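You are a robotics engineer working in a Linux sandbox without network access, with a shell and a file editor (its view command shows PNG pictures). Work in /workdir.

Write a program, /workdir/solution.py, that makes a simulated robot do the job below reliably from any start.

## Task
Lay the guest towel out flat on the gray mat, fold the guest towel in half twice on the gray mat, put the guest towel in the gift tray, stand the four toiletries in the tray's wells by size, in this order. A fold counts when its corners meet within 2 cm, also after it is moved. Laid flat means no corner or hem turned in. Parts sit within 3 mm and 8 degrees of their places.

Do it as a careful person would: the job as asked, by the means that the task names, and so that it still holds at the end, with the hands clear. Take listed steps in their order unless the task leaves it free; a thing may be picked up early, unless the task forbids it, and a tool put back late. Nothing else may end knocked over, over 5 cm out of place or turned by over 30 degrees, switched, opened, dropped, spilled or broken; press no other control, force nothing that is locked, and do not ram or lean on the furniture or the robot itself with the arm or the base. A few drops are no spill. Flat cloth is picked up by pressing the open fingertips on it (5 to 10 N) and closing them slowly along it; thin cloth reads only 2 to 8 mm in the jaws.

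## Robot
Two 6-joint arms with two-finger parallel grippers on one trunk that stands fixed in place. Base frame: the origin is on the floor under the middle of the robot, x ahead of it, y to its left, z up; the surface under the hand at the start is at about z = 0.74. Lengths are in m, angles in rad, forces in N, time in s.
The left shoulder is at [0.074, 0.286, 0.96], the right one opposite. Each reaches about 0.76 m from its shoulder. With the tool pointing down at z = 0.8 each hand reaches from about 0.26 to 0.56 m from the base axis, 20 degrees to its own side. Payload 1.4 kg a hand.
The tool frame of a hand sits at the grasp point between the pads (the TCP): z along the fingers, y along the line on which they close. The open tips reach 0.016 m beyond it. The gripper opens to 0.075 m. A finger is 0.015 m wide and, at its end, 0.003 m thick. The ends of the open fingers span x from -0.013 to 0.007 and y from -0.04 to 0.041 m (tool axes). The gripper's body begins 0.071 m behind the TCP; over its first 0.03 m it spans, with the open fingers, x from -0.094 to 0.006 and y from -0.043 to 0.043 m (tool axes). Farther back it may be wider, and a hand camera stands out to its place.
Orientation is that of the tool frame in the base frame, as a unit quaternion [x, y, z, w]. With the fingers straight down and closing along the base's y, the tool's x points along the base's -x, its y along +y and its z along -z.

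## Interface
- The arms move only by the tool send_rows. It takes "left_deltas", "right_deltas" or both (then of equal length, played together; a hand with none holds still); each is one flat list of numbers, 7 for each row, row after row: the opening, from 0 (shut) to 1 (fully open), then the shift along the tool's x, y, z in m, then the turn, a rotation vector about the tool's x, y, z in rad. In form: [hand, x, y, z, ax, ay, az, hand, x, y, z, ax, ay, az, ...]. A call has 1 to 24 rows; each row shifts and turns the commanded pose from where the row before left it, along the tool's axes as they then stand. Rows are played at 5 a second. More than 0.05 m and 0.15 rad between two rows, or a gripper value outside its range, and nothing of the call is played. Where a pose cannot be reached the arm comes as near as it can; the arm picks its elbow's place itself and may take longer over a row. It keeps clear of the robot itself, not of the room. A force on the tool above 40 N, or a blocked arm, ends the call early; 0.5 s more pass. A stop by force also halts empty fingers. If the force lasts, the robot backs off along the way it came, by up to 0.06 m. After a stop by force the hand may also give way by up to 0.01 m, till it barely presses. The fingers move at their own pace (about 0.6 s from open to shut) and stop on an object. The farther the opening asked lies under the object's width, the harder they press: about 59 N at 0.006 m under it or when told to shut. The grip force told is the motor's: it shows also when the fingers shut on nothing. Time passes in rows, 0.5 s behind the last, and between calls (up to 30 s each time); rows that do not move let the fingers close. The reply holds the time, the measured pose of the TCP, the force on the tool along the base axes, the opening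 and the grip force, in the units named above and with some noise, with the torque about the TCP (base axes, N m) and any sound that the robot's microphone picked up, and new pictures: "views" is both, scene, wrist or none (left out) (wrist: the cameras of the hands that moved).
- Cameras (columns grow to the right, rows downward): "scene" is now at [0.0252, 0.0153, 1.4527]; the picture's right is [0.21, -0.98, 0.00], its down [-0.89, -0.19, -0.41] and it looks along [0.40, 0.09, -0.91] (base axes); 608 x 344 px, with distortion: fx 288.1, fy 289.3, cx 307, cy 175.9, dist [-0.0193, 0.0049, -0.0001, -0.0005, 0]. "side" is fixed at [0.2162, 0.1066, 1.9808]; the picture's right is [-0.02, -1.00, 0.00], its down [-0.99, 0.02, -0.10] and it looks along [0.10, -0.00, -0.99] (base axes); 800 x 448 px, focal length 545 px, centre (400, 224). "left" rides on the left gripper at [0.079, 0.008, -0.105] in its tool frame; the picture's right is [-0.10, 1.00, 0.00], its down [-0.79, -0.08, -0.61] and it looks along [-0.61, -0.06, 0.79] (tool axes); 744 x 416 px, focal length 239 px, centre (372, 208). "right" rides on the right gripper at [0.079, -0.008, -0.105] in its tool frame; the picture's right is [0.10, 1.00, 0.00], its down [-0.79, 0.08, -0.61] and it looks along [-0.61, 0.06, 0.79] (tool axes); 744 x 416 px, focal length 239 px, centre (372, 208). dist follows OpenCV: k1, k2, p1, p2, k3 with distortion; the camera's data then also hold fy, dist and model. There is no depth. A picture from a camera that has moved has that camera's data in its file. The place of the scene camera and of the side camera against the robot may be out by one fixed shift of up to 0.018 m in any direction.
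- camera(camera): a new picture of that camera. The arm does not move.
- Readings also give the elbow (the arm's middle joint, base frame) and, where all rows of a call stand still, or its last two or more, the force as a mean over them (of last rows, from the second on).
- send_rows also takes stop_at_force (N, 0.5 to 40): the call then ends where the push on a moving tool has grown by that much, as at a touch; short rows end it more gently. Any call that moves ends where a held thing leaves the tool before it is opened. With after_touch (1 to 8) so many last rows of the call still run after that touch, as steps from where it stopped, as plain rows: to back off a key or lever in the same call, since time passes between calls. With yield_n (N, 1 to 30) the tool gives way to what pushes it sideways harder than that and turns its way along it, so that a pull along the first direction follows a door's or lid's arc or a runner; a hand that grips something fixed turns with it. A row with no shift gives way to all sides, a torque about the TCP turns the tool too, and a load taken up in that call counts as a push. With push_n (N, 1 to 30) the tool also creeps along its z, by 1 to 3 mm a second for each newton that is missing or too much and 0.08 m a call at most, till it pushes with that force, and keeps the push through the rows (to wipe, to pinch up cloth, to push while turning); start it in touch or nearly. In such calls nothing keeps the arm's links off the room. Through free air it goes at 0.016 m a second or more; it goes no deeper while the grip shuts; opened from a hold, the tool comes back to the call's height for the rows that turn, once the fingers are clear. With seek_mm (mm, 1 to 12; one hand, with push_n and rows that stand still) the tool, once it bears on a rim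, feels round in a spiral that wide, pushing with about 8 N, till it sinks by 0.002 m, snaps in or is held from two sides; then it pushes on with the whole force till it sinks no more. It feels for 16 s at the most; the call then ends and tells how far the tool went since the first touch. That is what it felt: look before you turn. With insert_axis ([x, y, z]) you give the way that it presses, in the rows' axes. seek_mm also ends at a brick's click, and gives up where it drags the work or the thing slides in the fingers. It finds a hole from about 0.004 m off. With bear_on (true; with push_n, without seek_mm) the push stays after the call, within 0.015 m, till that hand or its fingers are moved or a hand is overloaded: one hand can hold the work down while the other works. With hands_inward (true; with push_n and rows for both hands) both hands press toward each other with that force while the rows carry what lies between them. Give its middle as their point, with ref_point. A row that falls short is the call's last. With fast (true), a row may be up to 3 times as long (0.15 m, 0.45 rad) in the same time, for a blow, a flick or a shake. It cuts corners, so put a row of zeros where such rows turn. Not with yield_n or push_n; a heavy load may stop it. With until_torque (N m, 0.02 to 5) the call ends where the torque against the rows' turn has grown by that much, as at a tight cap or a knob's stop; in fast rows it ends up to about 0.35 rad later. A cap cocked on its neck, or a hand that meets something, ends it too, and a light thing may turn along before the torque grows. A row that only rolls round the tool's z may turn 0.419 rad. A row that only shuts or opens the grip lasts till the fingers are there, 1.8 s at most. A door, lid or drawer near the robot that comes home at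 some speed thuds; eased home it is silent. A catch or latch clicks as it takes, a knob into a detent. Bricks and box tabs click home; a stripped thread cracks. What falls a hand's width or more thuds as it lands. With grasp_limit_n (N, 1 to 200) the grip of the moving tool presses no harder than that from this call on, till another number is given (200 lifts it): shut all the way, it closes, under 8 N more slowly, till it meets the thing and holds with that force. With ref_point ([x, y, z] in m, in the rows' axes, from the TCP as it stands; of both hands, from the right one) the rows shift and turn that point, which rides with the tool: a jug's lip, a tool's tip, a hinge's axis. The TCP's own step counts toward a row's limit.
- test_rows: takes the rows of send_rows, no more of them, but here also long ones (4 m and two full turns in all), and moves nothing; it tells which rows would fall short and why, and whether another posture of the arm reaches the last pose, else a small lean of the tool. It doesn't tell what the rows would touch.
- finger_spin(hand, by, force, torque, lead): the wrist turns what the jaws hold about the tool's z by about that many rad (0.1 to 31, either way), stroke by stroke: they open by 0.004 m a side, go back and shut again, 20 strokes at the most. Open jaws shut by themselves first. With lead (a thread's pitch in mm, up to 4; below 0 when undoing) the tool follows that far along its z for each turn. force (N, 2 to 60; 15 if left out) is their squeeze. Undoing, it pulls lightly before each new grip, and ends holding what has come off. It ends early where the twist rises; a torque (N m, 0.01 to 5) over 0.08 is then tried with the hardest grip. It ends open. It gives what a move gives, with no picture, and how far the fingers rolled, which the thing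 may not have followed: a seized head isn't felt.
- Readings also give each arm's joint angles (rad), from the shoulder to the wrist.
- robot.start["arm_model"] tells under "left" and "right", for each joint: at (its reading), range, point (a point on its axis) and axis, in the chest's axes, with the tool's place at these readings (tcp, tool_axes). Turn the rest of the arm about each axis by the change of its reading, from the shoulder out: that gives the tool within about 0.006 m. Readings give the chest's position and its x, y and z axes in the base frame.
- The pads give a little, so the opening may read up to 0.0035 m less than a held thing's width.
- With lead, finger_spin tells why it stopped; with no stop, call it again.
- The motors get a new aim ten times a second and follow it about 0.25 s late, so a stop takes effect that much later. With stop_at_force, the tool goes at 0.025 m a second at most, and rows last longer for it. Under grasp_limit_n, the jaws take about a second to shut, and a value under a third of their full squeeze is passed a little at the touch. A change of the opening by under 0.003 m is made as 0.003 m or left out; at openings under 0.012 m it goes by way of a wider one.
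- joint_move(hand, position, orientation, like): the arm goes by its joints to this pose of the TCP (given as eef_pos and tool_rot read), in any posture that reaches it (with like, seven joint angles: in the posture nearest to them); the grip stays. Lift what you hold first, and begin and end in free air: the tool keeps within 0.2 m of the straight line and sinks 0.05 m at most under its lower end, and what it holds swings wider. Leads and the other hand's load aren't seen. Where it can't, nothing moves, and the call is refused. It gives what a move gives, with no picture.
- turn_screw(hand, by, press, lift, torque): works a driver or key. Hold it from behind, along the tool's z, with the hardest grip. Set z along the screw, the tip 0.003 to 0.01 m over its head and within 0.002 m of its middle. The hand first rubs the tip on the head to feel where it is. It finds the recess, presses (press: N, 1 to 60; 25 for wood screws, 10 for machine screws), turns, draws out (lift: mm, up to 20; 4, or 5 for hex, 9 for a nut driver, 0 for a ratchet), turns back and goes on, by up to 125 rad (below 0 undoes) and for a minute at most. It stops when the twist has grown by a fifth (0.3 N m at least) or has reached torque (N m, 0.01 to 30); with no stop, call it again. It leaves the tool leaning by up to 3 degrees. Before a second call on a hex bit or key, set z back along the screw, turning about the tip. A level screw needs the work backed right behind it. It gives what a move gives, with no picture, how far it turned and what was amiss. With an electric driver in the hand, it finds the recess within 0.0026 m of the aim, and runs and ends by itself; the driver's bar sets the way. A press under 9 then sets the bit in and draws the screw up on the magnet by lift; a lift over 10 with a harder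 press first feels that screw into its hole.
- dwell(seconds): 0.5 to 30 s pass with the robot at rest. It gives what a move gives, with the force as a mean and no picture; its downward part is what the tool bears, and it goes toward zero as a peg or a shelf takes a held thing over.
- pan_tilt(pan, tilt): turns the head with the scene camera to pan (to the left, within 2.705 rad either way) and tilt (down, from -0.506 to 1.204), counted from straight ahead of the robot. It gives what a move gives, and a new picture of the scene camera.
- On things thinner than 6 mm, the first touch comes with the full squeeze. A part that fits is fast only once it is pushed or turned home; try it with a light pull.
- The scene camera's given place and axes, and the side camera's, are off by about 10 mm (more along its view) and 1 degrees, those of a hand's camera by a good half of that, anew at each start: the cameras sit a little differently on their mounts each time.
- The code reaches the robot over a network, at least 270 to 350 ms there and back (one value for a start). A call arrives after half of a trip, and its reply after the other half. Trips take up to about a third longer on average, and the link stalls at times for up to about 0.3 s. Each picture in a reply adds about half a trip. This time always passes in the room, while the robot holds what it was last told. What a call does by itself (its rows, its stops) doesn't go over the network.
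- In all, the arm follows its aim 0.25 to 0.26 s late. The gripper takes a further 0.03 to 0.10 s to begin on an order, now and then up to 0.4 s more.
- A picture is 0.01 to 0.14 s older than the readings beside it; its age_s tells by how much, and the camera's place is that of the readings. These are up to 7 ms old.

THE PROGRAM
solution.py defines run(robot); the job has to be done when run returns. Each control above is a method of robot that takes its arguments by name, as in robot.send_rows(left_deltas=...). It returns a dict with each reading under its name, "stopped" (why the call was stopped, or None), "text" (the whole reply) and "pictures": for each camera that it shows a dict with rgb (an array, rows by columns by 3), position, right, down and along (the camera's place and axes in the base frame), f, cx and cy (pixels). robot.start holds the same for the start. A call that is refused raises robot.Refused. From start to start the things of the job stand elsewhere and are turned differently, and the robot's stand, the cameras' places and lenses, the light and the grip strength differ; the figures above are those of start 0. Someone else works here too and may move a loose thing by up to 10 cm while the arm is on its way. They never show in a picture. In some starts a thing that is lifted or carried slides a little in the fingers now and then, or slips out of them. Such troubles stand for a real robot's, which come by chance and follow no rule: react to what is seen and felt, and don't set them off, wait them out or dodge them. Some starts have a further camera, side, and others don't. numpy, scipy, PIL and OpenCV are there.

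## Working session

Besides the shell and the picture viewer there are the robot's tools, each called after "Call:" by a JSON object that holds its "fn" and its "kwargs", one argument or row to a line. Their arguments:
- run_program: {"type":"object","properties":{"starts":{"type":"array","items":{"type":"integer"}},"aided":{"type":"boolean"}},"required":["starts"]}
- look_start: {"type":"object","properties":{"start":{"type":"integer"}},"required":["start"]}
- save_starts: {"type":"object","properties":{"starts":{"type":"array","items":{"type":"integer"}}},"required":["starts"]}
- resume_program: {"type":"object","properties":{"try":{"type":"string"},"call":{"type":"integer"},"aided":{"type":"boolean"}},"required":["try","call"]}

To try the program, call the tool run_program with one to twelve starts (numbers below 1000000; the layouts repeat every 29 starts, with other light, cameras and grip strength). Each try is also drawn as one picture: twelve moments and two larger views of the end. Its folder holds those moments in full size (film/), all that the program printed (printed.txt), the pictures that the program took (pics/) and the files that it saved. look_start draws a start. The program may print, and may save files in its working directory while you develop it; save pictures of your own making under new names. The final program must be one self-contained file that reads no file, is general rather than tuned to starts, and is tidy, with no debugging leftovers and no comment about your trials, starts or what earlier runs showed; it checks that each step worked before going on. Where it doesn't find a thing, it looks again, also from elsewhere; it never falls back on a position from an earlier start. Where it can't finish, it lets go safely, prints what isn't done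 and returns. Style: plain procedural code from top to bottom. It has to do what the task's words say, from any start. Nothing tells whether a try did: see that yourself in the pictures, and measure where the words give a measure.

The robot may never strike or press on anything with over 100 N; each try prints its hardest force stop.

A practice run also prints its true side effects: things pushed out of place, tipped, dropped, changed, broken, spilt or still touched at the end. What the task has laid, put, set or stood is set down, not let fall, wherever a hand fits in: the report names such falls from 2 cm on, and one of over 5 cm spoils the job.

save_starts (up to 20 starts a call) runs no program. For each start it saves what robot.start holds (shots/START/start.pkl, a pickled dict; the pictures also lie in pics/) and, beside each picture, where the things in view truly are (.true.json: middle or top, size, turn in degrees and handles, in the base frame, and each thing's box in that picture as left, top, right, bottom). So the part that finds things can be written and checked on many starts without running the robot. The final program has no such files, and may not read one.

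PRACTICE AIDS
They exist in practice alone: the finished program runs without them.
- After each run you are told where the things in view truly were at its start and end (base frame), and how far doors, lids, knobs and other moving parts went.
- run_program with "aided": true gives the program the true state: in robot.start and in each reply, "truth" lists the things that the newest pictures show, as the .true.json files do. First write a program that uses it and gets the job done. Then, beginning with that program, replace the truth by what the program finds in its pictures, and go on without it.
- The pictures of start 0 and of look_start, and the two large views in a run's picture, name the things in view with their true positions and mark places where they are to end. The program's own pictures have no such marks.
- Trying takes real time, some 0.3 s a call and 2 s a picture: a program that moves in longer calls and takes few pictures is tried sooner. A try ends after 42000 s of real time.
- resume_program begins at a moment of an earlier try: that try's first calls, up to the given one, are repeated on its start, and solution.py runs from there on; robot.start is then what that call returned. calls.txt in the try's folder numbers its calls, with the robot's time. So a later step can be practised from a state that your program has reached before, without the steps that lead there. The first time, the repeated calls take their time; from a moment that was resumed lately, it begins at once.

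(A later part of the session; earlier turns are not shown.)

```bash
cd /workdir; cat src/c_see.py src/d_survey.py
```

```text
# ---------------------------------------------------------------- cameras

LIGHT, WARM, TRAY = range(3)
FINGER = np.array([[0.007, 0, 0.016], [-0.007, 0, 0.016], [0.007, 0.003, 0.016], [-0.007, 0.003, 0.016],
                   [0.003, 0.009, -0.007], [0.014, 0, -0.066], [0.01, 0.024, -0.066],
                   [-0.06, 0, -0.058], [-0.05, 0.024, -0.066]])
NEAR_TIP = np.array([0.007, 0.0, 0.015])


def picture(name, reply=None):
    """A picture with its camera's data, as the robot tells them."""
    reply = reply or state["reply"]
    shown = reply["pictures"][name]
    view = dict(name=name, rgb=shown["rgb"], dist=shown.get("dist"),
                f=np.array([shown["f"], shown.get("fy", shown["f"])]), c=np.array([shown["cx"], shown["cy"]]) - 0.5)
    p, R = np.array(shown["position"], float), np.column_stack([shown["right"], shown["down"], shown["along"]])
    if name in HANDS:
        tool_p, tool_R = view["reading"] = reading(name, reply)
        view.update(lines=joint_lines(name, tool_p, tool_R), jaw=reply[name + "_grip_width"])
        p, R = tool_R.T @ (p - tool_p), tool_R.T @ R
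    view["told"] = p, R
    return placed(view)


def placed(view, error=None):
    """The picture with its camera put where it really is."""
    name, (p, R) = view["name"], view["told"]
    if name not in HANDS:
        error = state["head"] if error is None else error
        return {**view, "p": p + error[3:], "R": turn(error[:3]) @ R}
    error = state["error"][name] if error is None else error
    tool_p, tool_R = true_pose(name, *view["reading"], error, view["lines"])
    askew = turn(error[10:])
    p = NEAR_TIP + askew @ (p + state["mount"][name] - NEAR_TIP)
    return {**view, "p": tool_p + tool_R @ p, "R": tool_R @ askew @ R, "tool": (tool_p, tool_R)}


def nudged(view, change):
    """The picture with its camera, and its hand, turned about the camera and shifted."""
    askew = turn(change[:3])
    moved = {**view, "p": view["p"] + change[3:], "R": askew @ view["R"]}
    if "tool" in view:
        moved["tool"] = moved["p"] + askew @ (view["tool"][0] - view["p"]), askew @ view["tool"][1]
    return moved


def look(name):
    """A new picture, with its colours worked out."""
    state["reply"] = {**state["reply"], **state["robot"].camera(camera=name)}
    return seen(name)


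def seen(name, reply=None):
    return with_colours(picture(name, reply))


def distort(view, xy):
    if view["dist"] is None:
        return xy
    k1, k2, p1, p2, k3 = view["dist"]
    x, y = xy[..., 0], xy[..., 1]
    r = np.minimum(x * x + y * y, 4.0)
    gain = 1 + r * (k1 + r * (k2 + r * k3))
    return np.stack([x * gain + 2 * p1 * x * y + p2 * (r + 2 * x * x),
                     y * gain + 2 * p2 * x * y + p1 * (r + 2 * y * y)], -1)


def project(view, points):
    local = (np.asarray(points) - view["p"]) @ view["R"]
    return distort(view, local[..., :2] / np.maximum(local[..., 2:], 1e-3)) * view["f"] + view["c"]


def rays(view, pixels):
    shown = (np.asarray(pixels, float) - view["c"]) / view["f"]
    xy = shown
    for _ in range(4):
        xy = xy + shown - distort(view, xy)
    return np.concatenate([xy, np.ones_like(xy[..., :1])], -1) @ view["R"].T


def on_level(view, pixels, z):
    d = rays(view, pixels)
    return view["p"] + d * (z - view["p"][2]) / np.minimum(d[..., 2:], -1e-3)


def sample(image, pixels, outside=0.0):
    """The image's values at these pixels (any leading shape)."""
    return ndimage.map_coordinates(image, [pixels[..., 1], pixels[..., 0]], output=np.float32, order=1, cval=outside)


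def covered(view, points):
    """The pixels that the hull of these points covers."""
    mask = np.zeros(view["rgb"].shape[:2], np.uint8)
    pixels = np.round(np.clip(project(view, points), -5000, 5000)).astype(np.int32)
    cv2.fillConvexPoly(mask, cv2.convexHull(pixels.reshape(-1, 2)), 1)
    return mask > 0


def grown(mask, pixels):
    disc = cv2.getStructuringElement(cv2.MORPH_ELLIPSE, (2 * abs(pixels) + 1,) * 2)
    return (cv2.dilate if pixels > 0 else cv2.erode)(mask.astype(np.uint8), disc) > 0


def finger_points(jaw, side):
    return (FINGER + [0, jaw / 2, 0]) * [1, side, 1]


def ramp(value, low, high):
    return np.clip((value - low) / (high - low), 0, 1)


def with_colours(view):
    """Add lightness, red and yellow tint (zero on the mat), and what the camera's own hand hides."""
    level = np.log(cv2.GaussianBlur(view["rgb"].astype(np.float32), (0, 0), 0.7) + 6)
    light, red, yellow = level.mean(2), level[..., 0] - level[..., 1], level[..., 1] - level[..., 2]
    gray = (np.hypot(red, yellow) < 0.17) & (light >= np.median(light))
    guess = (np.median(red[gray]), np.median(yellow[gray])) if gray.any() else (0.0, 0.0)
    cast = state["cast"].get(view["name"], guess)
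    red, yellow = red - cast[0], yellow - cast[1]
    hidden = np.zeros(light.shape, bool)
    if view["name"] in HANDS:
        p, R = view["tool"]
        body = np.array([[0.006, y, z] for y in (-0.05, 0.05) for z in (-0.058, -0.11)])
        for part in (finger_points(view["jaw"], 1), finger_points(view["jaw"], -1), body):
            hidden |= covered(view, p + part @ R.T)
        hidden = grown(hidden, 4)
    brown = ramp(red, 0.06, 0.16) * ramp(1.1 * red - yellow, -0.02, 0.06) * ramp(yellow, -0.02, 0.04)
    maps = [light, 1.5 * np.clip(yellow, 0, 0.6), cv2.GaussianBlur(brown, (0, 0), 0.7)]
    return {**view, "light": light, "red": red, "yellow": yellow, "cast": cast, "hidden": hidden, "maps": maps}


def fingertip_pixels(rgb):
    value = cv2.GaussianBlur(rgb.astype(np.float32), (0, 0), 0.7).max(2)
    tips = []
    for x0, x1 in ((255, 365), (380, 490)):
        part = value[130:260, x0:x1]
        dark, light = np.percentile(part, [8, 80])
        labels, _ = ndimage.label(part < dark + min(0.45 * (light - dark), 35))
        foot = labels[-1][labels[-1] > 0]
        if not len(foot):
            return None
        ys, xs = np.nonzero(labels == np.bincount(foot).argmax())
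        if ys.min() < 4:
            return None
        x = xs[ys <= ys.min() + 2].mean()
        line = ys.min() + np.linspace(-4, 4, 81)
        column = ndimage.map_coordinates(part, [line, np.full(81, x)], order=1)
        tips.append((x + x0, line[np.argmax(column < (column[0] + column[-1]) / 2)] + 130))
    return np.array(tips)


def mount_error(view):
    """How far a hand camera sits off its told place, as the open fingertips show it, or None."""
    pixels = fingertip_pixels(view["rgb"])
    if pixels is None:
        return None
    p, R = view["told"]
    d = rays({**view, "R": R}, pixels)
    span = np.array([0.0, view["jaw"] + 0.0032, 0.0])
    depth = np.linalg.lstsq(np.column_stack([-d[0], d[1]]), span, rcond=None)[0]
    error = NEAR_TIP - p - depth @ d / 2
    return error if length(depth[1] * d[1] - depth[0] * d[0] - span) < 0.002 and length(error) < 0.035 else None


# ---------------------------------------------------------------- fitting outlines

def edge(points, tangents, falling, channel, shown=True):
    """Points of an outline; the picture's channel falls across it toward `falling`."""
    rows = np.zeros((len(points), 11))
    rows[:, :3], rows[:, 3:6], rows[:, 6:9], rows[:, 9], rows[:, 10] = points, tangents, falling, channel, shown
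    return rows


def straight_edge(a, b, falling, channel, shown=True, count=24):
    return edge(a + np.outer(np.linspace(0.03, 0.97, count), b - a), unit(b - a), falling, channel, shown)


def find_edges(view, rows, window):
    """Look across an outline for the picture's edges: pixels, normals, offsets, trust and whether in view."""
    pixels = project(view, rows[:, :3])
    normals = unit(left_of(project(view, rows[:, :3] + 1e-3 * rows[:, 3:6]) - pixels))
    normals *= np.sign(((project(view, rows[:, :3] + 1e-3 * rows[:, 6:9]) - pixels) * normals).sum(1))[:, None]
    along = np.arange(-window - 3, window + 3.1, 0.5)
    track = pixels[:, None] + normals[:, None] * along[:, None]
    blocked = sample(view["hidden"], track, 1.0) > 0
    profile = np.zeros(blocked.shape, np.float32)
    for channel in np.unique(rows[:, 9]).astype(int):
        profile[rows[:, 9] == channel] = sample(view["maps"][channel], track[rows[:, 9] == channel])
    blur = 1.5 + window / 8
    fall = -2.5 * blur * ndimage.gaussian_filter1d(profile, blur, axis=1, order=1)
    fall[ndimage.maximum_filter1d(blocked, int(5 * blur), axis=1)] = 0
    score = np.minimum(fall, 0.5 + 0.1 * fall) * np.exp(-0.7 * (along / window) ** 2)
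    score[(fall < np.roll(fall, 1, 1)) | (fall < np.roll(fall, -1, 1))] = -1
    best = np.argmax(score[:, 4:-4], 1) + 4
    before, peak, after = (fall[np.arange(len(rows)), best + k] for k in (-1, 0, 1))
    offsets = along[best] + np.clip(0.25 * (before - after) / np.minimum(before - 2 * peak + after, -1e-6), -1, 1)
    in_view = rows[:, 10] * ~blocked[:, len(along) // 2] * ((rows[:, :3] - view["p"]) @ view["R"][:, 2] > 0.03)
    return pixels, normals, offsets, ramp(peak, 0.08, 0.3) * in_view, in_view


def fit_outlines(sights, x, spread, windows, centre=None):
    """Fit parameters to pictures. A sight is (outline, indices it depends on); outline(x) gives (view, edge rows).

    Returns the parameters, and for each sight how many points are in view and how many lie on an edge."""
    x = np.array(x, float)
    centre = x.copy() if centre is None else centre
    for window in windows:
        slopes, offsets, trust, counts = [], [], [], []
        for outline, used in sights:
            view, rows = outline(x)
            pixels, normals, offset, weight, in_view = find_edges(view, rows, window)
            slope = np.zeros((len(rows), len(x)))
            for k in used:
                near_view, near_rows = outline(x + 1e-5 * (np.arange(len(x)) == k))
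                slope[:, k] = ((project(near_view, near_rows[:, :3]) - pixels) * normals).sum(1) / 1e-5
            slopes.append(slope * (weight > 0)[:, None])
            offsets.append(offset)
            trust.append(weight)
            counts.append((in_view.sum(), (weight * (np.abs(offset) < 1.5)).sum()))
        J, offset, weight = np.vstack(slopes), np.concatenate(offsets), np.concatenate(trust)
        prior = np.diag((max(window / 2, 1.5) / np.asarray(spread)) ** 2)
        change = np.zeros(len(x))
        for scale in (1.0, 0.6, 0.4, 0.3):
            w = weight / (1 + ((offset - J @ change) / (scale * window)) ** 2) ** 2
            change = np.linalg.solve(J.T @ (J * w[:, None]) + prior, J.T @ (w * offset) - prior @ (x - centre))
        x += change
    return x, np.array(counts)


# ---------------------------------------------------------------- the table

MAT, MAT_TOP = np.array([0.2, 0.45]), 0.7413
PARK = {"left": (np.array([0.09, 0.55, 0.98]), tool_axes(1.4)), "right": (np.array([0.26, -0.48, 0.98]), tool_axes(-0.4))}
TOUR = {"left": [(0.40, 0.30, 0.98, 0.0, 0.45), (0.33, 0.10, 0.94, -1.6, 0.0), (0.25, 0.50, 0.92, -0.6, 0.0),
                 (0.38, 0.46, 0.94, 1.8, 0.25)],
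        "right": [(0.36, -0.33, 0.98, 0.0, 0.45), (0.33, -0.28, 0.94, 1.4, 0.0), (0.26, 0.04, 0.93, 0.2, 0.2),
                  (0.38, 0.10, 0.94, 2.2, 0.55)]}
ARM_SPREAD = np.array([0.012, 0.012, 0.012, 0.06, 0.05, 0.06, 0.03, 0.004, 0.007, 0.005, 0.01, 0.01, 0.01])
PLAY = np.array([0.005] * 3 + [0.001] * 3)
HEAD_SPREAD = np.array([0.015] * 3 + [0.015] * 3)


def plan_grid(cell, low=(0.0, -0.6), high=(0.9, 1.0)):
    return np.stack(np.meshgrid(np.arange(low[0], high[0], cell), np.arange(low[1], high[1], cell), indexing="ij"), -1)


def in_frame(points, pose):
    """Points in the frame of something that lies at pose (x, y, heading)."""
    d = np.asarray(points)[..., :2] - pose[:2]
    return np.stack([d @ ray(pose[2]), d @ left_of(ray(pose[2]))], -1)


def from_frame(points, pose):
    points = np.asarray(points, float)
    return pose[:2] + points[..., :1] * ray(pose[2]) + points[..., 1:2] * left_of(ray(pose[2]))


def box_distance(local, half):
    d = np.abs(local) - half
    return length(np.maximum(d, 0)) + np.minimum(d.max(-1), 0)


def best_match(layers, grid, pattern, size, angles):
    """The pose at which a pattern (weights for each layer, by place in its own frame) fits best, and its score."""
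    cell = grid[1, 0, 0] - grid[0, 0, 0]
    span = np.arange(-int(size / cell), int(size / cell) + 1) * cell
    local = np.stack(np.meshgrid(span, span, indexing="ij"), -1)
    best = -np.inf, None
    for angle in angles:
        weights = pattern(in_frame(local, np.array([0.0, 0.0, angle])))
        score = sum(cv2.filter2D(layer, -1, w.astype(np.float32), borderType=cv2.BORDER_CONSTANT)
                    for layer, w in zip(layers, weights))
        if score.max() > best[0]:
            best = score.max(), np.append(grid[np.unravel_index(score.argmax(), score.shape)], angle)
    return best[1], best[0]


def share(mask):
    return mask / max(mask.sum(), 1)


def find_mat(view):
    grid = plan_grid(0.008)
    wood = sample(ramp(view["yellow"], 0.15, 0.3), project(view, at(grid, TABLE)))

    def pattern(local):
        d = box_distance(local, MAT)
        return [share((d > 0) & (d < 0.024)) - 0.5 * share((d < 0) & (d > -0.024)) - 2 * share(d < 0)]
    pose, score = best_match([wood], grid, pattern, 0.55, np.radians(np.arange(-20, 21, 2)))
    return pose if score > 0.25 else None


def rectangle_edges(pose, half, z, channel, inward, count=24):
    corners = at(from_frame(half * np.array([[1, 1], [-1, 1], [-1, -1], [1, -1]]), pose), z)
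    return np.vstack([straight_edge(a, b, at(left_of(unit(b - a)), 0.0) * inward, channel, count=count)
                      for a, b in zip(corners, np.roll(corners, -1, 0))])


def calibrate(views, mat):
    """Fit the mat's place and the errors of both arms and of all cameras to the mat's edges."""
    slots = {"scene": np.arange(3, 9), "left": np.arange(9, 22), "right": np.arange(22, 35)}
    home = {h: reading(h, state["robot"].start) for h in HANDS}
    home_lines = {h: joint_lines(h, *home[h]) for h in HANDS}

    def error_of(name, x):
        error = x[slots[name]]
        if name in HANDS:
            error[7:10] += home[name][0] + error[7:10] - true_pose(name, *home[name], error, home_lines[name])[0]
        return error

    def sights(with_tray):
        found = []
        for k, view in enumerate(views):
            own = 38 + 6 * k + np.arange(6)
            used = np.concatenate([np.arange(3), slots[view["name"]], own, [35, 36, 37]])
            bright = np.percentile(view["light"][view["yellow"] >= np.percentile(view["yellow"], 85)], 75)
            shaded = view["hidden"] | (view["light"] < bright - 0.6) | (view["maps"][TRAY] > 0.7)

            def posed(x, view=view, own=own):
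                return nudged(placed(view, error_of(view["name"], x)), x[own] * (view["name"] in HANDS))
            found.append((lambda x, posed=posed, shaded=shaded: (
                {**posed(x), "hidden": shaded}, rectangle_edges(x[:3], MAT, MAT_TOP, WARM, 1, 50)), used))
            if with_tray:
                found.append((lambda x, posed=posed, eye=posed(x)["p"]: (posed(x), tray_edges(x[35:38], eye)[::2]), used))
        return found
    spread = np.concatenate([[0.03] * 3, HEAD_SPREAD, ARM_SPREAD, ARM_SPREAD, [0.03] * 3, *[PLAY] * len(views)])
    x = np.append(mat, np.zeros(len(spread) - 3))
    centre = x.copy()
    x, counts = fit_outlines(sights(False), x, spread, (40, 28, 18, 11, 7, 4))
    state["mat"] = x[:3]
    tray = find_tray(placed(views[0], error_of("scene", x)))
    if tray is not None:
        x[35:38] = centre[35:38] = tray
        x = fit_outlines(sights(True), x, spread, (5, 4, 3), centre)[0]
    state['slack']=x[38:].reshape(-1,6); state['caltray']=x[35:38]
    names = np.array([view["name"] for view in views])
    if any(counts[names == name, 1].sum() < 0.3 * counts[names == name, 0].sum() for name in slots):
        return False
    state.update(mat=x[:3], head=error_of("scene", x), error={h: error_of(h, x) for h in HANDS})
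    state["aim"] = {h: true_pose(h, *state["sent"][h]) for h in HANDS}
    state["counts"] = counts
    for name in slots:
        tints = []
        for view in (placed(view) for view in views if view["name"] == name):
            pixels = project(view, at(from_frame(plan_grid(0.02, -MAT + 0.03, MAT - 0.03), x[:3]), TABLE))
            free = (sample(view["hidden"], pixels, 1.0) == 0) & (sample(view["light"], pixels) > 4.3)
            tint = np.column_stack([sample(view["red"], pixels[free]), sample(view["yellow"], pixels[free])])
            tints.append(tint[length(tint) < 0.15] + view["cast"])
        if len(np.vstack(tints)) > 20:
            state["cast"][name] = tuple(np.median(np.vstack(tints), 0))
    return True


def survey():
    """Show the mat to all cameras, and learn from its edges how arms and cameras really stand."""
    state["robot"].pan_tilt(pan=0.3, tilt=1.1)
    replies = []
    for stops in zip(*TOUR.values()):
        paths = {h: [step(stop[:3], tool_axes(stop[3], stop[4], bearing(h, stop)), JAW), step()]
                 for h, stop in zip(TOUR, stops)}
        if not move(paths, speed=0.1, views="wrist"):
            return False
        replies.append(state["reply"])
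    move({h: [step(*PARK[h])] for h in HANDS}, speed=0.1)
    scene = look("scene")
    views = [scene]
    for hand in HANDS:
        lightest = np.max([reply["pictures"][hand]["rgb"] for reply in replies], 0)
        error = mount_error({**picture(hand, replies[0]), "rgb": lightest})
        if error is None:
            return False
        state["mount"][hand] = error
        views += [seen(hand, reply) for reply in replies]
    mat = find_mat(scene)
    return mat is not None and calibrate(views, mat)
```

```bash
cd /workdir; cat src/f_hand.py src/g_towel.py
```

```text
# ---------------------------------------------------------------- room for the hands

PLATE_EDGE, PLATE_TOP, PLATE_HALF = 0.16, 0.875, 0.45
SAFE, ROLL = 0.875, 1.95
EASES = np.stack(np.meshgrid([0, 0.12, -0.12, 0.25, -0.25, 0.45, -0.45, 0.7, -0.7], np.arange(-18, 19) * 0.08,
                             np.arange(-18, 19) * 0.08), -1).reshape(-1, 3)


def grip_axes(angles):
    """Tool axes from yaw, cant (the fingers lean along their closing line) and tilt (they lean toward the yaw)."""
    return Rotation.from_euler("ZXY", np.asarray(angles, float) * [1, 1, -1] + [0, 0, np.pi]).as_matrix()


def grip_angles(R):
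    yaw, cant, rest = Rotation.from_matrix(R).as_euler("ZXY")
    return np.array([yaw, cant, wrap(np.pi - rest)])


def box_points(low, high, count):
    grid = np.stack(np.meshgrid(*[np.linspace(a, b, n) for a, b, n in zip(low, high, count)], indexing="ij"), -1)
    return grid[((grid == low) | (grid == high)).any(-1)]


def hand_points(hand, jaw):
    """Points on the fingers, the gripper's body, the camera and the wrist, in the tool frame."""
    along = np.linspace(0.15, 1, 6)[:, None, None]
    base = box_points([-0.06, 0, -0.06], [0.013, 0.024, -0.06], (4, 2, 1))
    tip = np.column_stack([np.interp(base[:, 0], [-0.06, 0.013], [-0.007, 0.007]), base[:, 1] / 8, np.full(len(base), TIP)])
    finger = (tip + along * (base - tip)).reshape(-1, 3) + [0, jaw / 2, 0]
    camera = box_points([-0.012] * 3, [0.012] * 3, (2, 2, 2)) @ turn([0, 0.66, 0])
    camera = np.vstack([camera, np.outer([0.3, 0.6], [-0.09, 0, 0.02])]) + [0.088, 0.009 * SIDE[hand], -0.116]
    ring = at(ray(np.arange(8) * np.pi / 4) * 0.04, 0.0) + WRIST * [1, 1, 0]
    return np.vstack([finger, finger * [1, -1, 1], box_points([-0.1, -0.058, -0.105], [0.012, 0.058, -0.062], (5, 5, 2)),
                      camera, ring - UP * 0.13, ring - UP * 0.17, ring - UP * 0.21])


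def clearance(points, without=()):
    """How far points are from the table, the robot's plate and all that stands on the table."""
    x, z = points[..., 0], points[..., 2]
    gap = np.minimum(z - MAT_TOP, np.maximum(x - PLATE_EDGE, np.maximum(z - PLATE_TOP, np.abs(points[..., 1]) - PLATE_HALF)))
    for name, (pose, half, rounding, top) in state["solids"].items():
        low = z < top + 0.02
        if name not in without and low.any():
            beside = box_distance(in_frame(points[low], pose), half) - rounding
            gap[low] = np.minimum(gap[low], np.maximum(beside, z[low] - top))
    return gap


def shortfall(hand, tips, axes, jaw=0.0, without=()):
    """By how much fingertip poses miss the arm's reach or the room that the hand needs; zero where they don't."""
    places = tips - axes[..., 2] * TIP
    lack = np.maximum(1 - reach_margin(hand, places, axes) / 0.09, 0)
    tried = np.argsort(lack, kind="stable")[:np.clip((lack == 0).sum(), 12, 300)]
    points = hand_points(hand, jaw)
    room = clearance(places[tried, None] + points @ axes[tried].transpose(0, 2, 1), without)
    lack += 20
    lack[tried] += np.maximum(np.minimum(0.007, (TIP - points[:, 2]) * 0.1) - room, 0).max(-1) / 0.005 - 20
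    return np.where(lack < 1e-9, 0.0, lack)


def cheapest(options, cost, lack_of):
    """The cheapest option that lacks nothing, and its cost; failing that, the nearest one, at a cost above 10."""
    best = None, np.inf
    for part in filter(len, np.split(np.argsort(cost), [1, 40, 300, 1200, 4000])):
        lack = lack_of(options[part])
        price = np.where(lack > 0, 10 + lack + 0.1 * cost[part], cost[part])
        if price.min() < best[1]:
            best = options[part[price.argmin()]], price.min()
        if best[1] < 10:
            break
    return best


def eased(hand, tip, wish, jaw=0.0, without=()):
    """The angles nearest to the wished ones that reach and room allow at a fingertip place, and their cost."""
    yaw = bearing(hand, tip) + np.clip(wrap(wish[0] - bearing(hand, tip)), -ROLL, ROLL)
    options = np.array([yaw, wish[1], wish[2]]) + EASES
    cost = length(EASES * [1.2, 0.45, 1]) + 5 * (np.abs(options[:, 1]) > 1.45)
    return cheapest(options, cost, lambda angles: shortfall(hand, tip, grip_axes(angles), jaw, without))


def tip_step(tip, R, jaw=None, rows=1):
    return step(np.asarray(tip) - R[:, 2] * TIP, R, jaw, rows)


def air_step(hand, tip, wish, jaw=None, rows=1):
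    angles = eased(hand, tip, wish, state["jaw"][hand] if jaw is None else jaw)[0]
    return tip_step(tip, grip_axes(angles), jaw, rows)


def aimed_tip(hand):
    p, R = state["aim"][hand]
    return p + R[:, 2] * TIP


def unwound(hand, tip, angles):
    """The angles with the yaw as the wrist has to turn to it."""
    return np.array([bearing(hand, tip) + wrap(angles[0] - bearing(hand, tip)), angles[1], angles[2]])


def aimed_angles(hand):
    return unwound(hand, aimed_tip(hand), grip_angles(state["aim"][hand][1]))


def way(hand, tip, wish, jaw=None, height=SAFE, legs=4):
    """A path over everything on the table to a fingertip place."""
    start, first, last = aimed_tip(hand), aimed_angles(hand), unwound(hand, tip, wish)
    near = length(tip[:2] - start[:2]) < 0.04 and abs(last[0] - first[0]) < 0.3
    over0, over1 = (at(p, max(p[2], 0 if near else height)) for p in (start, tip))
    path = [air_step(hand, over0 + (over1 - over0) * t, first + (last - first) * t, jaw if t == 1 else None)
            for t in np.linspace(0, 1, legs + 1)]
    return path + [air_step(hand, tip, wish, jaw)]


def travel(goals, jaw=None, views=None, speed=0.09):
    """Take hands to their goals (fingertip place and wished angles) by way of a safe height."""
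    return move({h: way(h, np.asarray(tip, float), wish, jaw) + [step()] for h, (tip, wish) in goals.items()}, speed, views)


def park(hands, views=None):
    away = [h for h in hands if length(state["aim"][h][0] - PARK[h][0]) > 0.03]
    return not away or travel({h: (PARK[h][0] - UP * TIP, grip_angles(PARK[h][1])) for h in away}, JAW, views)

# ---------------------------------------------------------------- seeing the towel

LONG, SHORT, CLOTH_TOP = 0.376, 0.258, 0.745


def cloth(view):
    return ramp(-view["yellow"], 0.12, 0.22) * (view["red"] > -0.05) * ~view["hidden"]


def outline(view, centre, size, cell, z=CLOTH_TOP):
    """The rim of the largest patch of cloth around a place, anticlockwise, and which of its points are really seen."""
    grid = plan_grid(cell, centre - size, centre + size)
    pixels = project(view, at(grid, z))
    mask = grown(grown(sample(cloth(view), pixels) > 0.5, 1), -1)
    rims = cv2.findContours(mask.astype(np.uint8), cv2.RETR_EXTERNAL, cv2.CHAIN_APPROX_NONE)[0]
    rim = max(rims, key=cv2.contourArea)[:, 0, ::-1] if rims else []
    if len(rim) * cell < 0.08:
        return None, None
    blind = sample(view["hidden"], pixels, 1.0) > 0
    blind[[0, -1]] = blind[:, [0, -1]] = True
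    points, shown = grid[rim[:, 0], rim[:, 1]], ~grown(blind, 3)[rim[:, 0], rim[:, 1]]
    run = np.append(0, np.cumsum(length(np.roll(points, -1, 0) - points)))
    even = np.searchsorted(run, np.arange(0, run[-1], 0.002)) % len(points)
    points, shown = points[even], shown[even]
    return (points, shown) if area(points) > 0 else (points[::-1], shown[::-1])


def area(rim):
    return 0.5 * (left_of(rim) * np.roll(rim, -1, 0)).sum()


def tips(rim, shown):
    """The rim's pointed places: where, their angle, and which way the rim runs on from them and back."""
    span = min(16, len(rim) // 5)
    ahead, behind = unit(np.roll(rim, -span, 0) - rim), unit(np.roll(rim, span, 0) - rim)
    angle = np.arctan2((left_of(ahead) * behind).sum(1), (ahead * behind).sum(1)) % (2 * np.pi)
    sharpest = (angle == ndimage.minimum_filter1d(angle, span, mode="wrap")) & (angle < 2.3) & shown
    found = []
    for k in np.nonzero(sharpest)[0]:
        around = np.roll(rim, span + 2 - k, 0)[:2 * span + 5]
        on, back = unit(around[-3:].mean(0) - around[span + 5:span + 8].mean(0)), unit(around[:3].mean(0) - around[span - 3:span].mean(0))
        nose = around[span - 3:span + 8]
        found.append(dict(at=nose[np.argmin(nose @ (on + back))], angle=angle[k], index=k, on=on, back=back))
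    return found


def towel_outline(z=CLOTH_TOP):
    return outline(look("scene"), state["mat"][:2], 0.6, 0.002, z)


def drift(view, rim, spot, size, z=CLOTH_TOP):
    """How far a hand camera sees the cloth around a spot shifted from this rim; None where they don't match."""
    near, shown = outline(view, spot, size + 0.03, 0.0015, z)
    near = [] if near is None else near[shown & (length(near - spot) < size)]
    if len(near) < 15:
        return None
    tree, shift = cKDTree(np.vstack([rim, (rim + np.roll(rim, 1, 0)) / 2])), np.zeros(2)
    for cell, blur in ((0.003, 0.005), (0.0005, 0.003)):
        shifts = shift + plan_grid(cell, [-6 * cell] * 2, [6.5 * cell] * 2).reshape(-1, 2)
        match = np.exp(-0.5 * (tree.query(near - shifts[:, None])[0] / blur) ** 2).mean(1)
        shift = shifts[np.argmax(match - (length(shifts) / 0.05) ** 2)]
    return shift if match.max() > 0.35 else None


def corners_of(rim):
    """The corners of a four-sided rim: near left, near right, far right, far left."""
    angle = wrap(np.radians(cv2.minAreaRect(rim.astype(np.float32))[2]), np.pi / 2)
    return rim[np.argmax(rim @ ray(angle + np.pi * np.array([0.75, 1.25, 1.75, 0.25])).T, 0)]


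def bow(rim, a, b):
    """How far the rim strays from the straight line between two of its points."""
    first, last = (np.argmin(length(rim - p)) for p in (a, b))
    between = np.roll(rim, -first, 0)[:(last - first) % len(rim) + 1]
    return np.abs((between - a) @ left_of(unit(b - a))).max()


def unevenness(rim, shown):
    """How far the rim is from that of the towel lying flat with a long hem toward the robot; 1 is the limit."""
    corners = corners_of(rim)
    after = np.roll(corners, -1, 0)
    sides = length(after - corners) - [LONG, SHORT, LONG, SHORT]
    diagonals = length(corners[:2] - corners[2:]) - np.hypot(LONG, SHORT)
    bows = [bow(rim, a, b) for a, b in zip(corners, after)]
    return max(np.abs(sides).max() / 0.016, np.abs(diagonals).max() / 0.02, max(bows) / 0.012, 2.0 * (~shown).any())


def near_hem(rim, found):
    """The two corners of a clean long hem that faces the robot, left one first, or None."""
    pairs = []
    for a in found:
        for b in found:
            hem = b["at"] - a["at"]
            if LONG - 0.04 < length(hem) < LONG + 0.02 and unit(hem)[1] < -0.7:
                blunt = max(abs(a["angle"] - 1.57), abs(b["angle"] - 1.57))
                pairs.append((abs(length(hem) - LONG) / 0.04 + bow(rim, a["at"], b["at"]) / 0.04 + blunt / 0.8, a, b))
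    score, a, b = min(pairs, key=lambda pair: pair[0], default=(np.inf, None, None))
    return (a, b) if score < 1.7 else None
```

```bash
cd /workdir; cat src/h_cloth.py; echo ------; cat src/x4.py; echo -----; cat src/dev.py
```

```text
# ---------------------------------------------------------------- handling the towel

def pinch_axes(hand, spot, yaw, jaw, inward=(0.0, 0.0), play=0.5, z=MAT_TOP, without=()):
    """Axes for a pinch, and their cost: near the yaw, with both fingertips about level."""
    turns, tilts, cants = (a.ravel() for a in np.meshgrid(
        np.linspace(-play, play, 9), np.arange(-0.8, 0.81, 0.05), np.linspace(-0.16, 0.16, 5), indexing="ij"))
    forward = ray(yaw + turns)
    leans = forward * tilts[:, None] + left_of(forward) * cants[:, None] + inward
    cost = np.abs(tilts) + 1.5 * np.abs(turns) + 3 * np.abs(cants)
    return best_axes(hand, at(spot, z + 0.003), leaned(yaw + turns, leans), cost, jaw, 0.012, without, 0.2)


def job_axes(hand, job):
    return pinch_axes(hand, job["at"] + job["offset"], job["yaw"], job["jaw"], job["inward"], job["play"])


def holding(hand):
    return grip_width(hand) > 0.0012


def tip_job(hand, tip, inset=0.026):
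    """A pinch across a tip's middle line."""
    jobs = [dict(at=tip["at"], out=tip["out"], offset=-tip["out"] * inset, yaw=heading(tip["out"]) + half, jaw=0.04,
                 inward=np.zeros(2), z=CLOTH_TOP, play=0.4, aim=True) for half in (0.0, np.pi)]
    return min(jobs, key=lambda job: job_axes(hand, job)[1] + 0.3 * abs(wrap(job["yaw"] - bearing(hand, tip["at"]))))


def hem_job(corner, across, along, depth=0.025, side=0.016, jaw=0.035):
    """A pinch on a hem beside a corner; across and along point from the corner into the cloth."""
    return dict(at=np.array(corner), out=-unit(across + along), offset=across * (depth - jaw / 2) + along * side,
                yaw=heading(across) + np.pi / 2, jaw=jaw, inward=across * 0.08, z=CLOTH_TOP, play=0.5, aim=True)


def pinch_once(jobs, push):
    axes = {h: job_axes(h, job)[0] for h, job in jobs.items()}
    hover = {h: at(job["at"] + job["offset"] + axes[h][:2, 0] * 0.02, job["z"] + 0.055) for h, job in jobs.items()}
    if not travel({h: (hover[h], aloft(h, hover[h], *yaw_and_lean(axes[h]), JAW)[0]) for h in jobs}, JAW, "wrist"):
        return
    goals, floors = {}, {}
    for hand, job in jobs.items():
        tip = tip_near(seen(hand), job["at"], job["out"], job["z"]) if job["aim"] else None
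        log("servo", hand, job["at"], tip and tip["at"])
        if tip:
            job["at"] = tip["at"]
        R = job_axes(hand, job)[0]
        floors[hand] = at(job["at"] + job["offset"], job["z"] - 0.003)
        goals[hand] = floors[hand] - R[:, 2] * (TIP + 0.012 / -R[2, 2]), R
    if not move({h: [step(goals[h][0] + UP * 0.004, goals[h][1], jobs[h]["jaw"], 3)] for h in jobs}):
        return
    settle(goals, 0.002, 2)
    move({h: [step(rows=7)] for h in jobs}, push_n=push)
    log("down", {h: fingertip(h) - floors[h] for h in jobs})
    move({h: [step(jaw=0.0, rows=4)] for h in jobs}, push_n=push)
    for hand, job in jobs.items():
        job["met"], job["held_yaw"] = fingertip(hand), yaw_and_lean(measured(hand)[1])[0]
        log("met", hand, job["met"] - floors[hand], np.round(yaw_and_lean(measured(hand)[1])[1], 2))
    move({h: [air_step(h, aimed_tip(h) + UP * 0.025, *yaw_and_lean(state["aim"][h][1]), 0.0, 2)] for h in jobs}, views="wrist")
    log("held", {h: grip_width(h) for h in jobs})


def pinch(jobs):
    """Pinch up the cloth. A job tells a tip (at, out, z), the offset from it, and the hand's yaw, jaw and lean inward.

    Returns whether all hands hold cloth; each job learns where its tip was and where the fingers met."""
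    for push in (6.0, 9.0):
        empty = {h: job for h, job in jobs.items() if not ("met" in job and holding(h) and state["jaw"][h] == 0)}
        if empty:
            pinch_once(empty, push)
        for job in empty.values():
            job["offset"] = job["offset"] - job["out"] * 0.004 * ("met" in job and push == 6.0)
    return all("met" in job and holding(h) and state["jaw"][h] == 0 for h, job in jobs.items())


def let_go(hands, jaw=0.04, back=0.0):
    move({h: [step(jaw=jaw)] for h in hands})
    move({h: [air_step(h, aimed_tip(h) + UP * 0.05 + back, *yaw_and_lean(state["aim"][h][1]), jaw, 3)] for h in hands}, views="wrist")


def work_place():
    """Where the flat towel lies best for both hands: the middle of its near hem, and the heading across it."""
    mat, best = state["mat"], (np.inf, None)
    for v in np.arange(-0.12, 0.25, 0.01):
        for u in np.arange(-MAT[0] + 0.02, MAT[0] - SHORT - 0.005, 0.01):
            pose = np.append(from_frame([u, v], mat), mat[2])
            rim = from_frame(box_points([0, -LONG / 2, 0], [SHORT, LONG / 2, 0], (9, 9, 1))[:, :2], pose)
            room = min(box_distance(in_frame(rim, p), half).min() - rounding for p, half, rounding, _ in state["solids"].values())
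            corner = from_frame([0.0, -LONG / 2], pose)
            cost = 3 * length(corner - arm_base("right"))
            if room < 0.035 or rim[:, 0].min() < PLATE_EDGE + 0.085 or cost > best[0]:
                continue
            cost += max(pinch_axes("right", corner + ray(mat[2] + np.pi / 2) * shift, mat[2] + np.pi / 2, 0.04)[1] for shift in (0.0, 0.02))
            if cost < best[0]:
                best = cost, pose
    log("place", best)
    return best[1]
------

def grip_axes(yaw,cant,tilt):
    return turn(at(ray(yaw),0.0)*cant)@tool_axes(yaw)@turn([0.0,-tilt,0.0])
def best_tilt(hand,poses):
    best=-np.inf,0.0
    for tilt in sorted(np.arange(-0.9,0.91,0.05),key=abs):
        fit=0.0
        for tip,yaw,cant,jaw in poses:
            R=grip_axes(yaw,cant,tilt); p=tip-R[:,2]*TIP; pts=hand_points(hand,jaw)
            fit=min(fit,reach_margin(hand,p,R)/0.15-1,(clearance(p+pts@R.T)-np.minimum(0.008,(TIP-pts[:,2])*0.1)).min()/0.008)
        if fit>best[0]+0.02: best=fit,tilt
    log('tilt',best); return best[1]
def clamp(hand,edge_at,inward,yaw,tilt,h,depth=0.032,jaw=0.04,c1=0.45,push=3.0):
    def pose(j,up=0.0):
        c=min(np.arcsin(min(h/j,1)),c1)
        return at(edge_at+inward*(depth-j*np.cos(c)/2),MAT_TOP+h/2+0.007*abs(np.sin(tilt))+up),grip_axes(yaw,c*np.sign(inward@left_of(ray(yaw))),tilt)
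    tip,R=pose(jaw,0.05); travel({hand:(tip,R)},JAW,'wrist')
    tip,R=pose(jaw,0.012); move({hand:[tip_step(tip,R,jaw,3)]}); settle({hand:tip_step(tip,R)[:2]},0.002,1)
    move({hand:[step(rows=8)]},push_n=push,views='wrist')
    base=aimed_tip(hand)-pose(jaw)[0]; log('down',base); base[2]-=0.002
    path=[tip_step(pose(j)[0]+base,pose(j)[1],j) for j in np.arange(jaw,0.0125,-0.004)]
    move({hand:path},views='wrist'); log('closing',fingertip(hand)-pose(grip_width(hand))[0],yaw_and_lean(measured(hand)[1]))
    tip,R=pose(0.008)
    move({hand:[tip_step(tip+base+UP*0.0003*k,R,0.0) for k in range(4)]},views='wrist'); log('closed',fingertip(hand)-tip,yaw_and_lean(measured(hand)[1]))
def release(hand,away,jaw=0.02):
    R=state['aim'][hand][1]; a=aimed_tip(hand)
    move({hand:[tip_step(a+at(away*0.005,0),R,jaw),tip_step(a+at(away*0.01,0.002),R,rows=2),tip_step(a+at(away*0.035,0.015),R,rows=3),tip_step(a+at(away*0.04,0.06),R,rows=2)]},views='wrist')
def nip(hand,spot,yaw,tilt,jaw,push,z=0.748):
    R=grip_axes(yaw,0,tilt); travel({hand:(at(spot,z+0.06),R)},JAW,'wrist')
    tip=at(spot,z+0.018); move({hand:[tip_step(tip,R,jaw,3)]}); settle({hand:tip_step(tip,R)[:2]},0.002,2)
    move({hand:[step(rows=9)]},push_n=push,views='wrist'); log('down',fingertip(hand)-at(spot,MAT_TOP),yaw_and_lean(measured(hand)[1]))
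    move({hand:[step(jaw=0.0,rows=6)]},push_n=push,views='wrist'); log('closed',fingertip(hand)-at(spot,MAT_TOP),yaw_and_lean(measured(hand)[1]))
def lay(hand,end,d,L,floor,yaw,tilt,extra=0.045,c=0.5):
    sg=np.sign(-d@left_of(ray(yaw)))
    def pose(s,z,l): return air_step(hand,at(end+d*(s-L-extra),floor+z),*yaw_and_lean(grip_axes(yaw,sg*l,tilt)))
    move({hand:[pose(-0.01,L+0.035,0.15),step(rows=3)]},speed=0.04,views='both'); tw('hung')
    move({hand:[pose(0.03,L,0.25),pose(0.085,L-0.045,0.3)]},speed=0.02,views='both'); tw('touched')
    move({hand:[pose(L+extra-0.02,0.028,c),pose(L+extra,0.02,c)]},speed=0.025,views='both'); tw('laid')
def run(robot):
    robot=Spy(robot); begin(robot); job=next_job(); restore(job['run']); log(job); print(job)
    look('scene'); c=tw('start'); hand='left'; fake='fake' in os.getcwd()
    w=unit(c[0,:2]-c[3,:2]); u=-left_of(w); yaw=heading(u)
    by=(c[3]-c[2])[:2]; e=c[2,:2]-u*0.018
    tilt=best_tilt(hand,[(at(e,0.747),yaw,0.2,0.008),(at(e+by,0.78),yaw,0.55,0.02)])
    clamp(hand,e,w,yaw,tilt,0.002,0.026,0.036,0.2)
    a=fingertip(hand); R=state['aim'][hand][1]
    move({hand:[tip_step(a+UP*0.025,R,rows=2)]},views='wrist'); c1=tw('up'); b=at(e+w*0.024+(c1[3]-c[2])[:2],0.755)
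    move({hand:[tip_step(b+UP*0.015,R,rows=3),tip_step(b,grip_axes(yaw,0.55,tilt),rows=2)]},views='wrist'); tw('there')
    release(hand,-w*0.6); c=tw('adjusted')
    mid=c[:,:2].mean(0)-u*0.058; end=mid-w*0.1-u*0.03
    tilt=best_tilt(hand,[(at(mid,0.945),yaw,0,0.008),(at(end+w*0.21,0.94),yaw,0.15,0.008)])
    nip(hand,mid,yaw,tilt,0.06,8.0); a=fingertip(hand)[:2]
    move({hand:[tip_step(at(a,0.83),grip_axes(yaw,0,tilt))]},speed=0.025,views='both'); tw('half')
    move({hand:[tip_step(at(a,0.945),grip_axes(yaw,0,tilt))]},speed=0.03,views='both'); c=tw('lifted')
    if c[:,2].max()>0.85: return
    lay(hand,end,-w,0.162,MAT_TOP,yaw,tilt)
    release(hand,-w*0.5,0.045); c=tw('fold2')
    move({hand:[air_step(hand,at(end+w*0.03-u*0.0,0.87),-1.2,jaw=JAW),step(rows=2)]},speed=0.08,views='both'); c=tw('fold2b'); log(true_thing('guest towel'))
    if fake: c=np.array([at(end+w*0.16+u*0.06,0.75)]*4)
    m=end+w*((c[:,:2].mean(0)-end)@w-0.185)
    t=state['solids']['tray'][0]; centre=from_frame([-0.036,0],t); v=left_of(ray(t[2])); v=-v*np.sign(v@(centre-arm_base(hand)))
    y2=heading(v)+np.pi/2
    tilt=best_tilt(hand,[(at(m+w*0.04,0.75),yaw,0.45,0.008),(at(centre-v*0.11,0.93),y2,0.4,0.008),(at(centre+v*0.07,0.78),y2,0.5,0.04)])
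    clamp(hand,m,w,yaw,tilt,0.011,0.05,0.068,0.4)
    a=fingertip(hand)[:2]
    move({hand:[air_step(hand,at(a+w*s,z),*yaw_and_lean(grip_axes(yaw,l,tilt))) for s,z,l in((0.005,0.79,0.4),(0.04,0.85,0.3),(0.1,0.91,0.15),(0.12,0.95,0))]},speed=0.03,views='both'); c=tw('lifted')
    lay(hand,centre+v*0.065,v,0.14,FLOOR,y2,tilt,0.035)
    release(hand,v*0.5,0.045); tw('in')
    move({hand:[air_step(hand,at(centre+v*0.06-ray(y2)*0.04,0.88),-1.5,jaw=JAW),step(rows=2)]},speed=0.08,views='both'); c=tw('end'); print(c)
-----

# ---- DEV
import os, pickle, time as _time
np.set_printoptions(precision=4,suppress=True,linewidth=200)
def startno(): return int(os.getcwd().split('start')[-1].split('_')[0])
def log(*a):
    with open('log.txt','a') as f: print(f"[{state['reply']['time_s']:.0f}]" if state else '',*a,file=f)
class Spy:
    def __init__(s,robot):
        os.makedirs('pics',exist_ok=True); s.r=robot; s.start=robot.start; s.Refused=robot.Refused; s.seen=set(os.listdir('pics')); s.n=0; s.t0=_time.time(); s.truth=robot.start.get('truth'); s.known={}; s.note(s.truth)
        s.rec('start',{},robot.start,sorted(f for f in s.seen if f.endswith('png')))
    def note(s,t):
        for th in (t if isinstance(t,list) else t['things']) if t else []:
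            if 'centre' in th: s.known[th['name']]=th
    def rec(s,name,kw,r,files):
        d={k:v for k,v in r.items() if k!='pictures'}
        d['pictures']={c:{k:v for k,v in p.items() if k!='rgb'} for c,p in (r.get('pictures') or {}).items()}
        with open('trace.pkl','ab') as f: pickle.dump(dict(n=s.n,call=name,kw=kw,reply=d,files=files,real=_time.time()-s.t0,aim=dict(state.get('aim',{})),mount=dict(state.get('mount',{})),st={k:state.get(k) for k in ('error','head','cast','mat','mount','tray','solids','things')}),f)
    def __getattr__(s,name):
        fn=getattr(s.r,name)
        def call(**kw):
            r=fn(**kw); s.n+=1
            now=set(os.listdir('pics')); files=sorted(f for f in now-s.seen if f.endswith('png')); s.seen=now
            s.rec(name,kw,r,files)
            if r.get('truth'): s.truth=r['truth']; s.note(s.truth)
            hs=[h for h in HANDS if h+'_deltas' in kw]
            with open('log.txt','a') as f:
                print(f"  #{s.n} t={r.get('time_s')} real={_time.time()-s.t0:.0f} {name}",{k:(len(v)//7 if 'deltas' in k else v) for k,v in kw.items()},
                  *[f"{h[0]} {r[h+'_eef_pos']} F{r[h+'_ft_force']} w{r[h+'_grip_width']} g{r[h+'_finger_force']}" for h in hs if h+'_eef_pos' in r],(r.get('stopped') or '')[:90],['NOTE '+l[:170] for l in r['text'].split('\n') if 'out of reach' in l or 'leant' in l or 'sound' in l or 'thud' in l] or '',files,file=f)
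            return r
        return call
def true_thing(name): return state['robot'].known.get(name)
def tw(tag=''):
    T=true_thing('guest towel')
    if T is None: log(tag,'no towel'); return state.get('T')
    c=np.array(T['own_corners']); state['T']=c
    log(tag,'TOWEL',c.tolist(),'open',T['lies_open'],'top',T['top_z'],'edges',np.round(np.linalg.norm(c-np.roll(c,-1,0),axis=1),3),'diag',np.round(np.linalg.norm(c[:2]-c[2:],axis=1),3))
    return c
def truth_solids():
    t,b=true_thing('gift tray'),true_thing('black prep board')
    if t: state['solids']['tray']=(np.array([*t['centre'][:2],np.radians(t['yaw'])]),TRAY_HALF,0,RIM)
    state['solids']['board']=(np.array([*b['centre'][:2],np.radians(b['yaw']+90)]) if b else state['mat']+[-0.01,-0.28,0],BOARD_HALF,0,BOARD_TOP)
    for k in ['hand cream pot','bath salts tube','rose oil vial','balm stick']:
        t=true_thing(k)
        if t: state['solids'][k]=(np.array([*t['centre'][:2],0]),np.zeros(2),max(t['size'][:2])/2,t['foot_top_z'][1])
def next_job():
    import json,fcntl
    with open('/workdir/tmp/queue.json','r+') as f:
        fcntl.flock(f,fcntl.LOCK_EX); q=json.load(f); job=q.pop(0); f.seek(0); f.truncate(); json.dump(q,f)
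    return job
def restore(run):
    t=state['reply']['time_s']; tr=[]
    with open(f'/workdir/runs/{run}/trace.pkl','rb') as f:
        while True:
            try: tr.append(pickle.load(f))
            except EOFError: break
    k=min(range(len(tr)-1),key=lambda k:abs((tr[k]['reply'].get('time_s') or -9)-t))
    state.update({a:b for a,b in tr[k+1]['st'].items() if b is not None}); state['aim']=tr[k+1]['aim']
    state['sent']={h:reading_for(h,*state['aim'][h]) for h in HANDS}
    state['jaw']={h:(0.0 if grip_width(h)<0.015 else min(grip_width(h),JAW)) for h in HANDS}
    for e in tr[:k+1]: state['robot'].note(e['reply'].get('truth'))
    log('restored',run,tr[k]['n'],t,tr[k]['reply']['time_s'])
def play(legs,**k):
    return move({h:[l[h] for l in legs] for h in legs[0]},**k)
```

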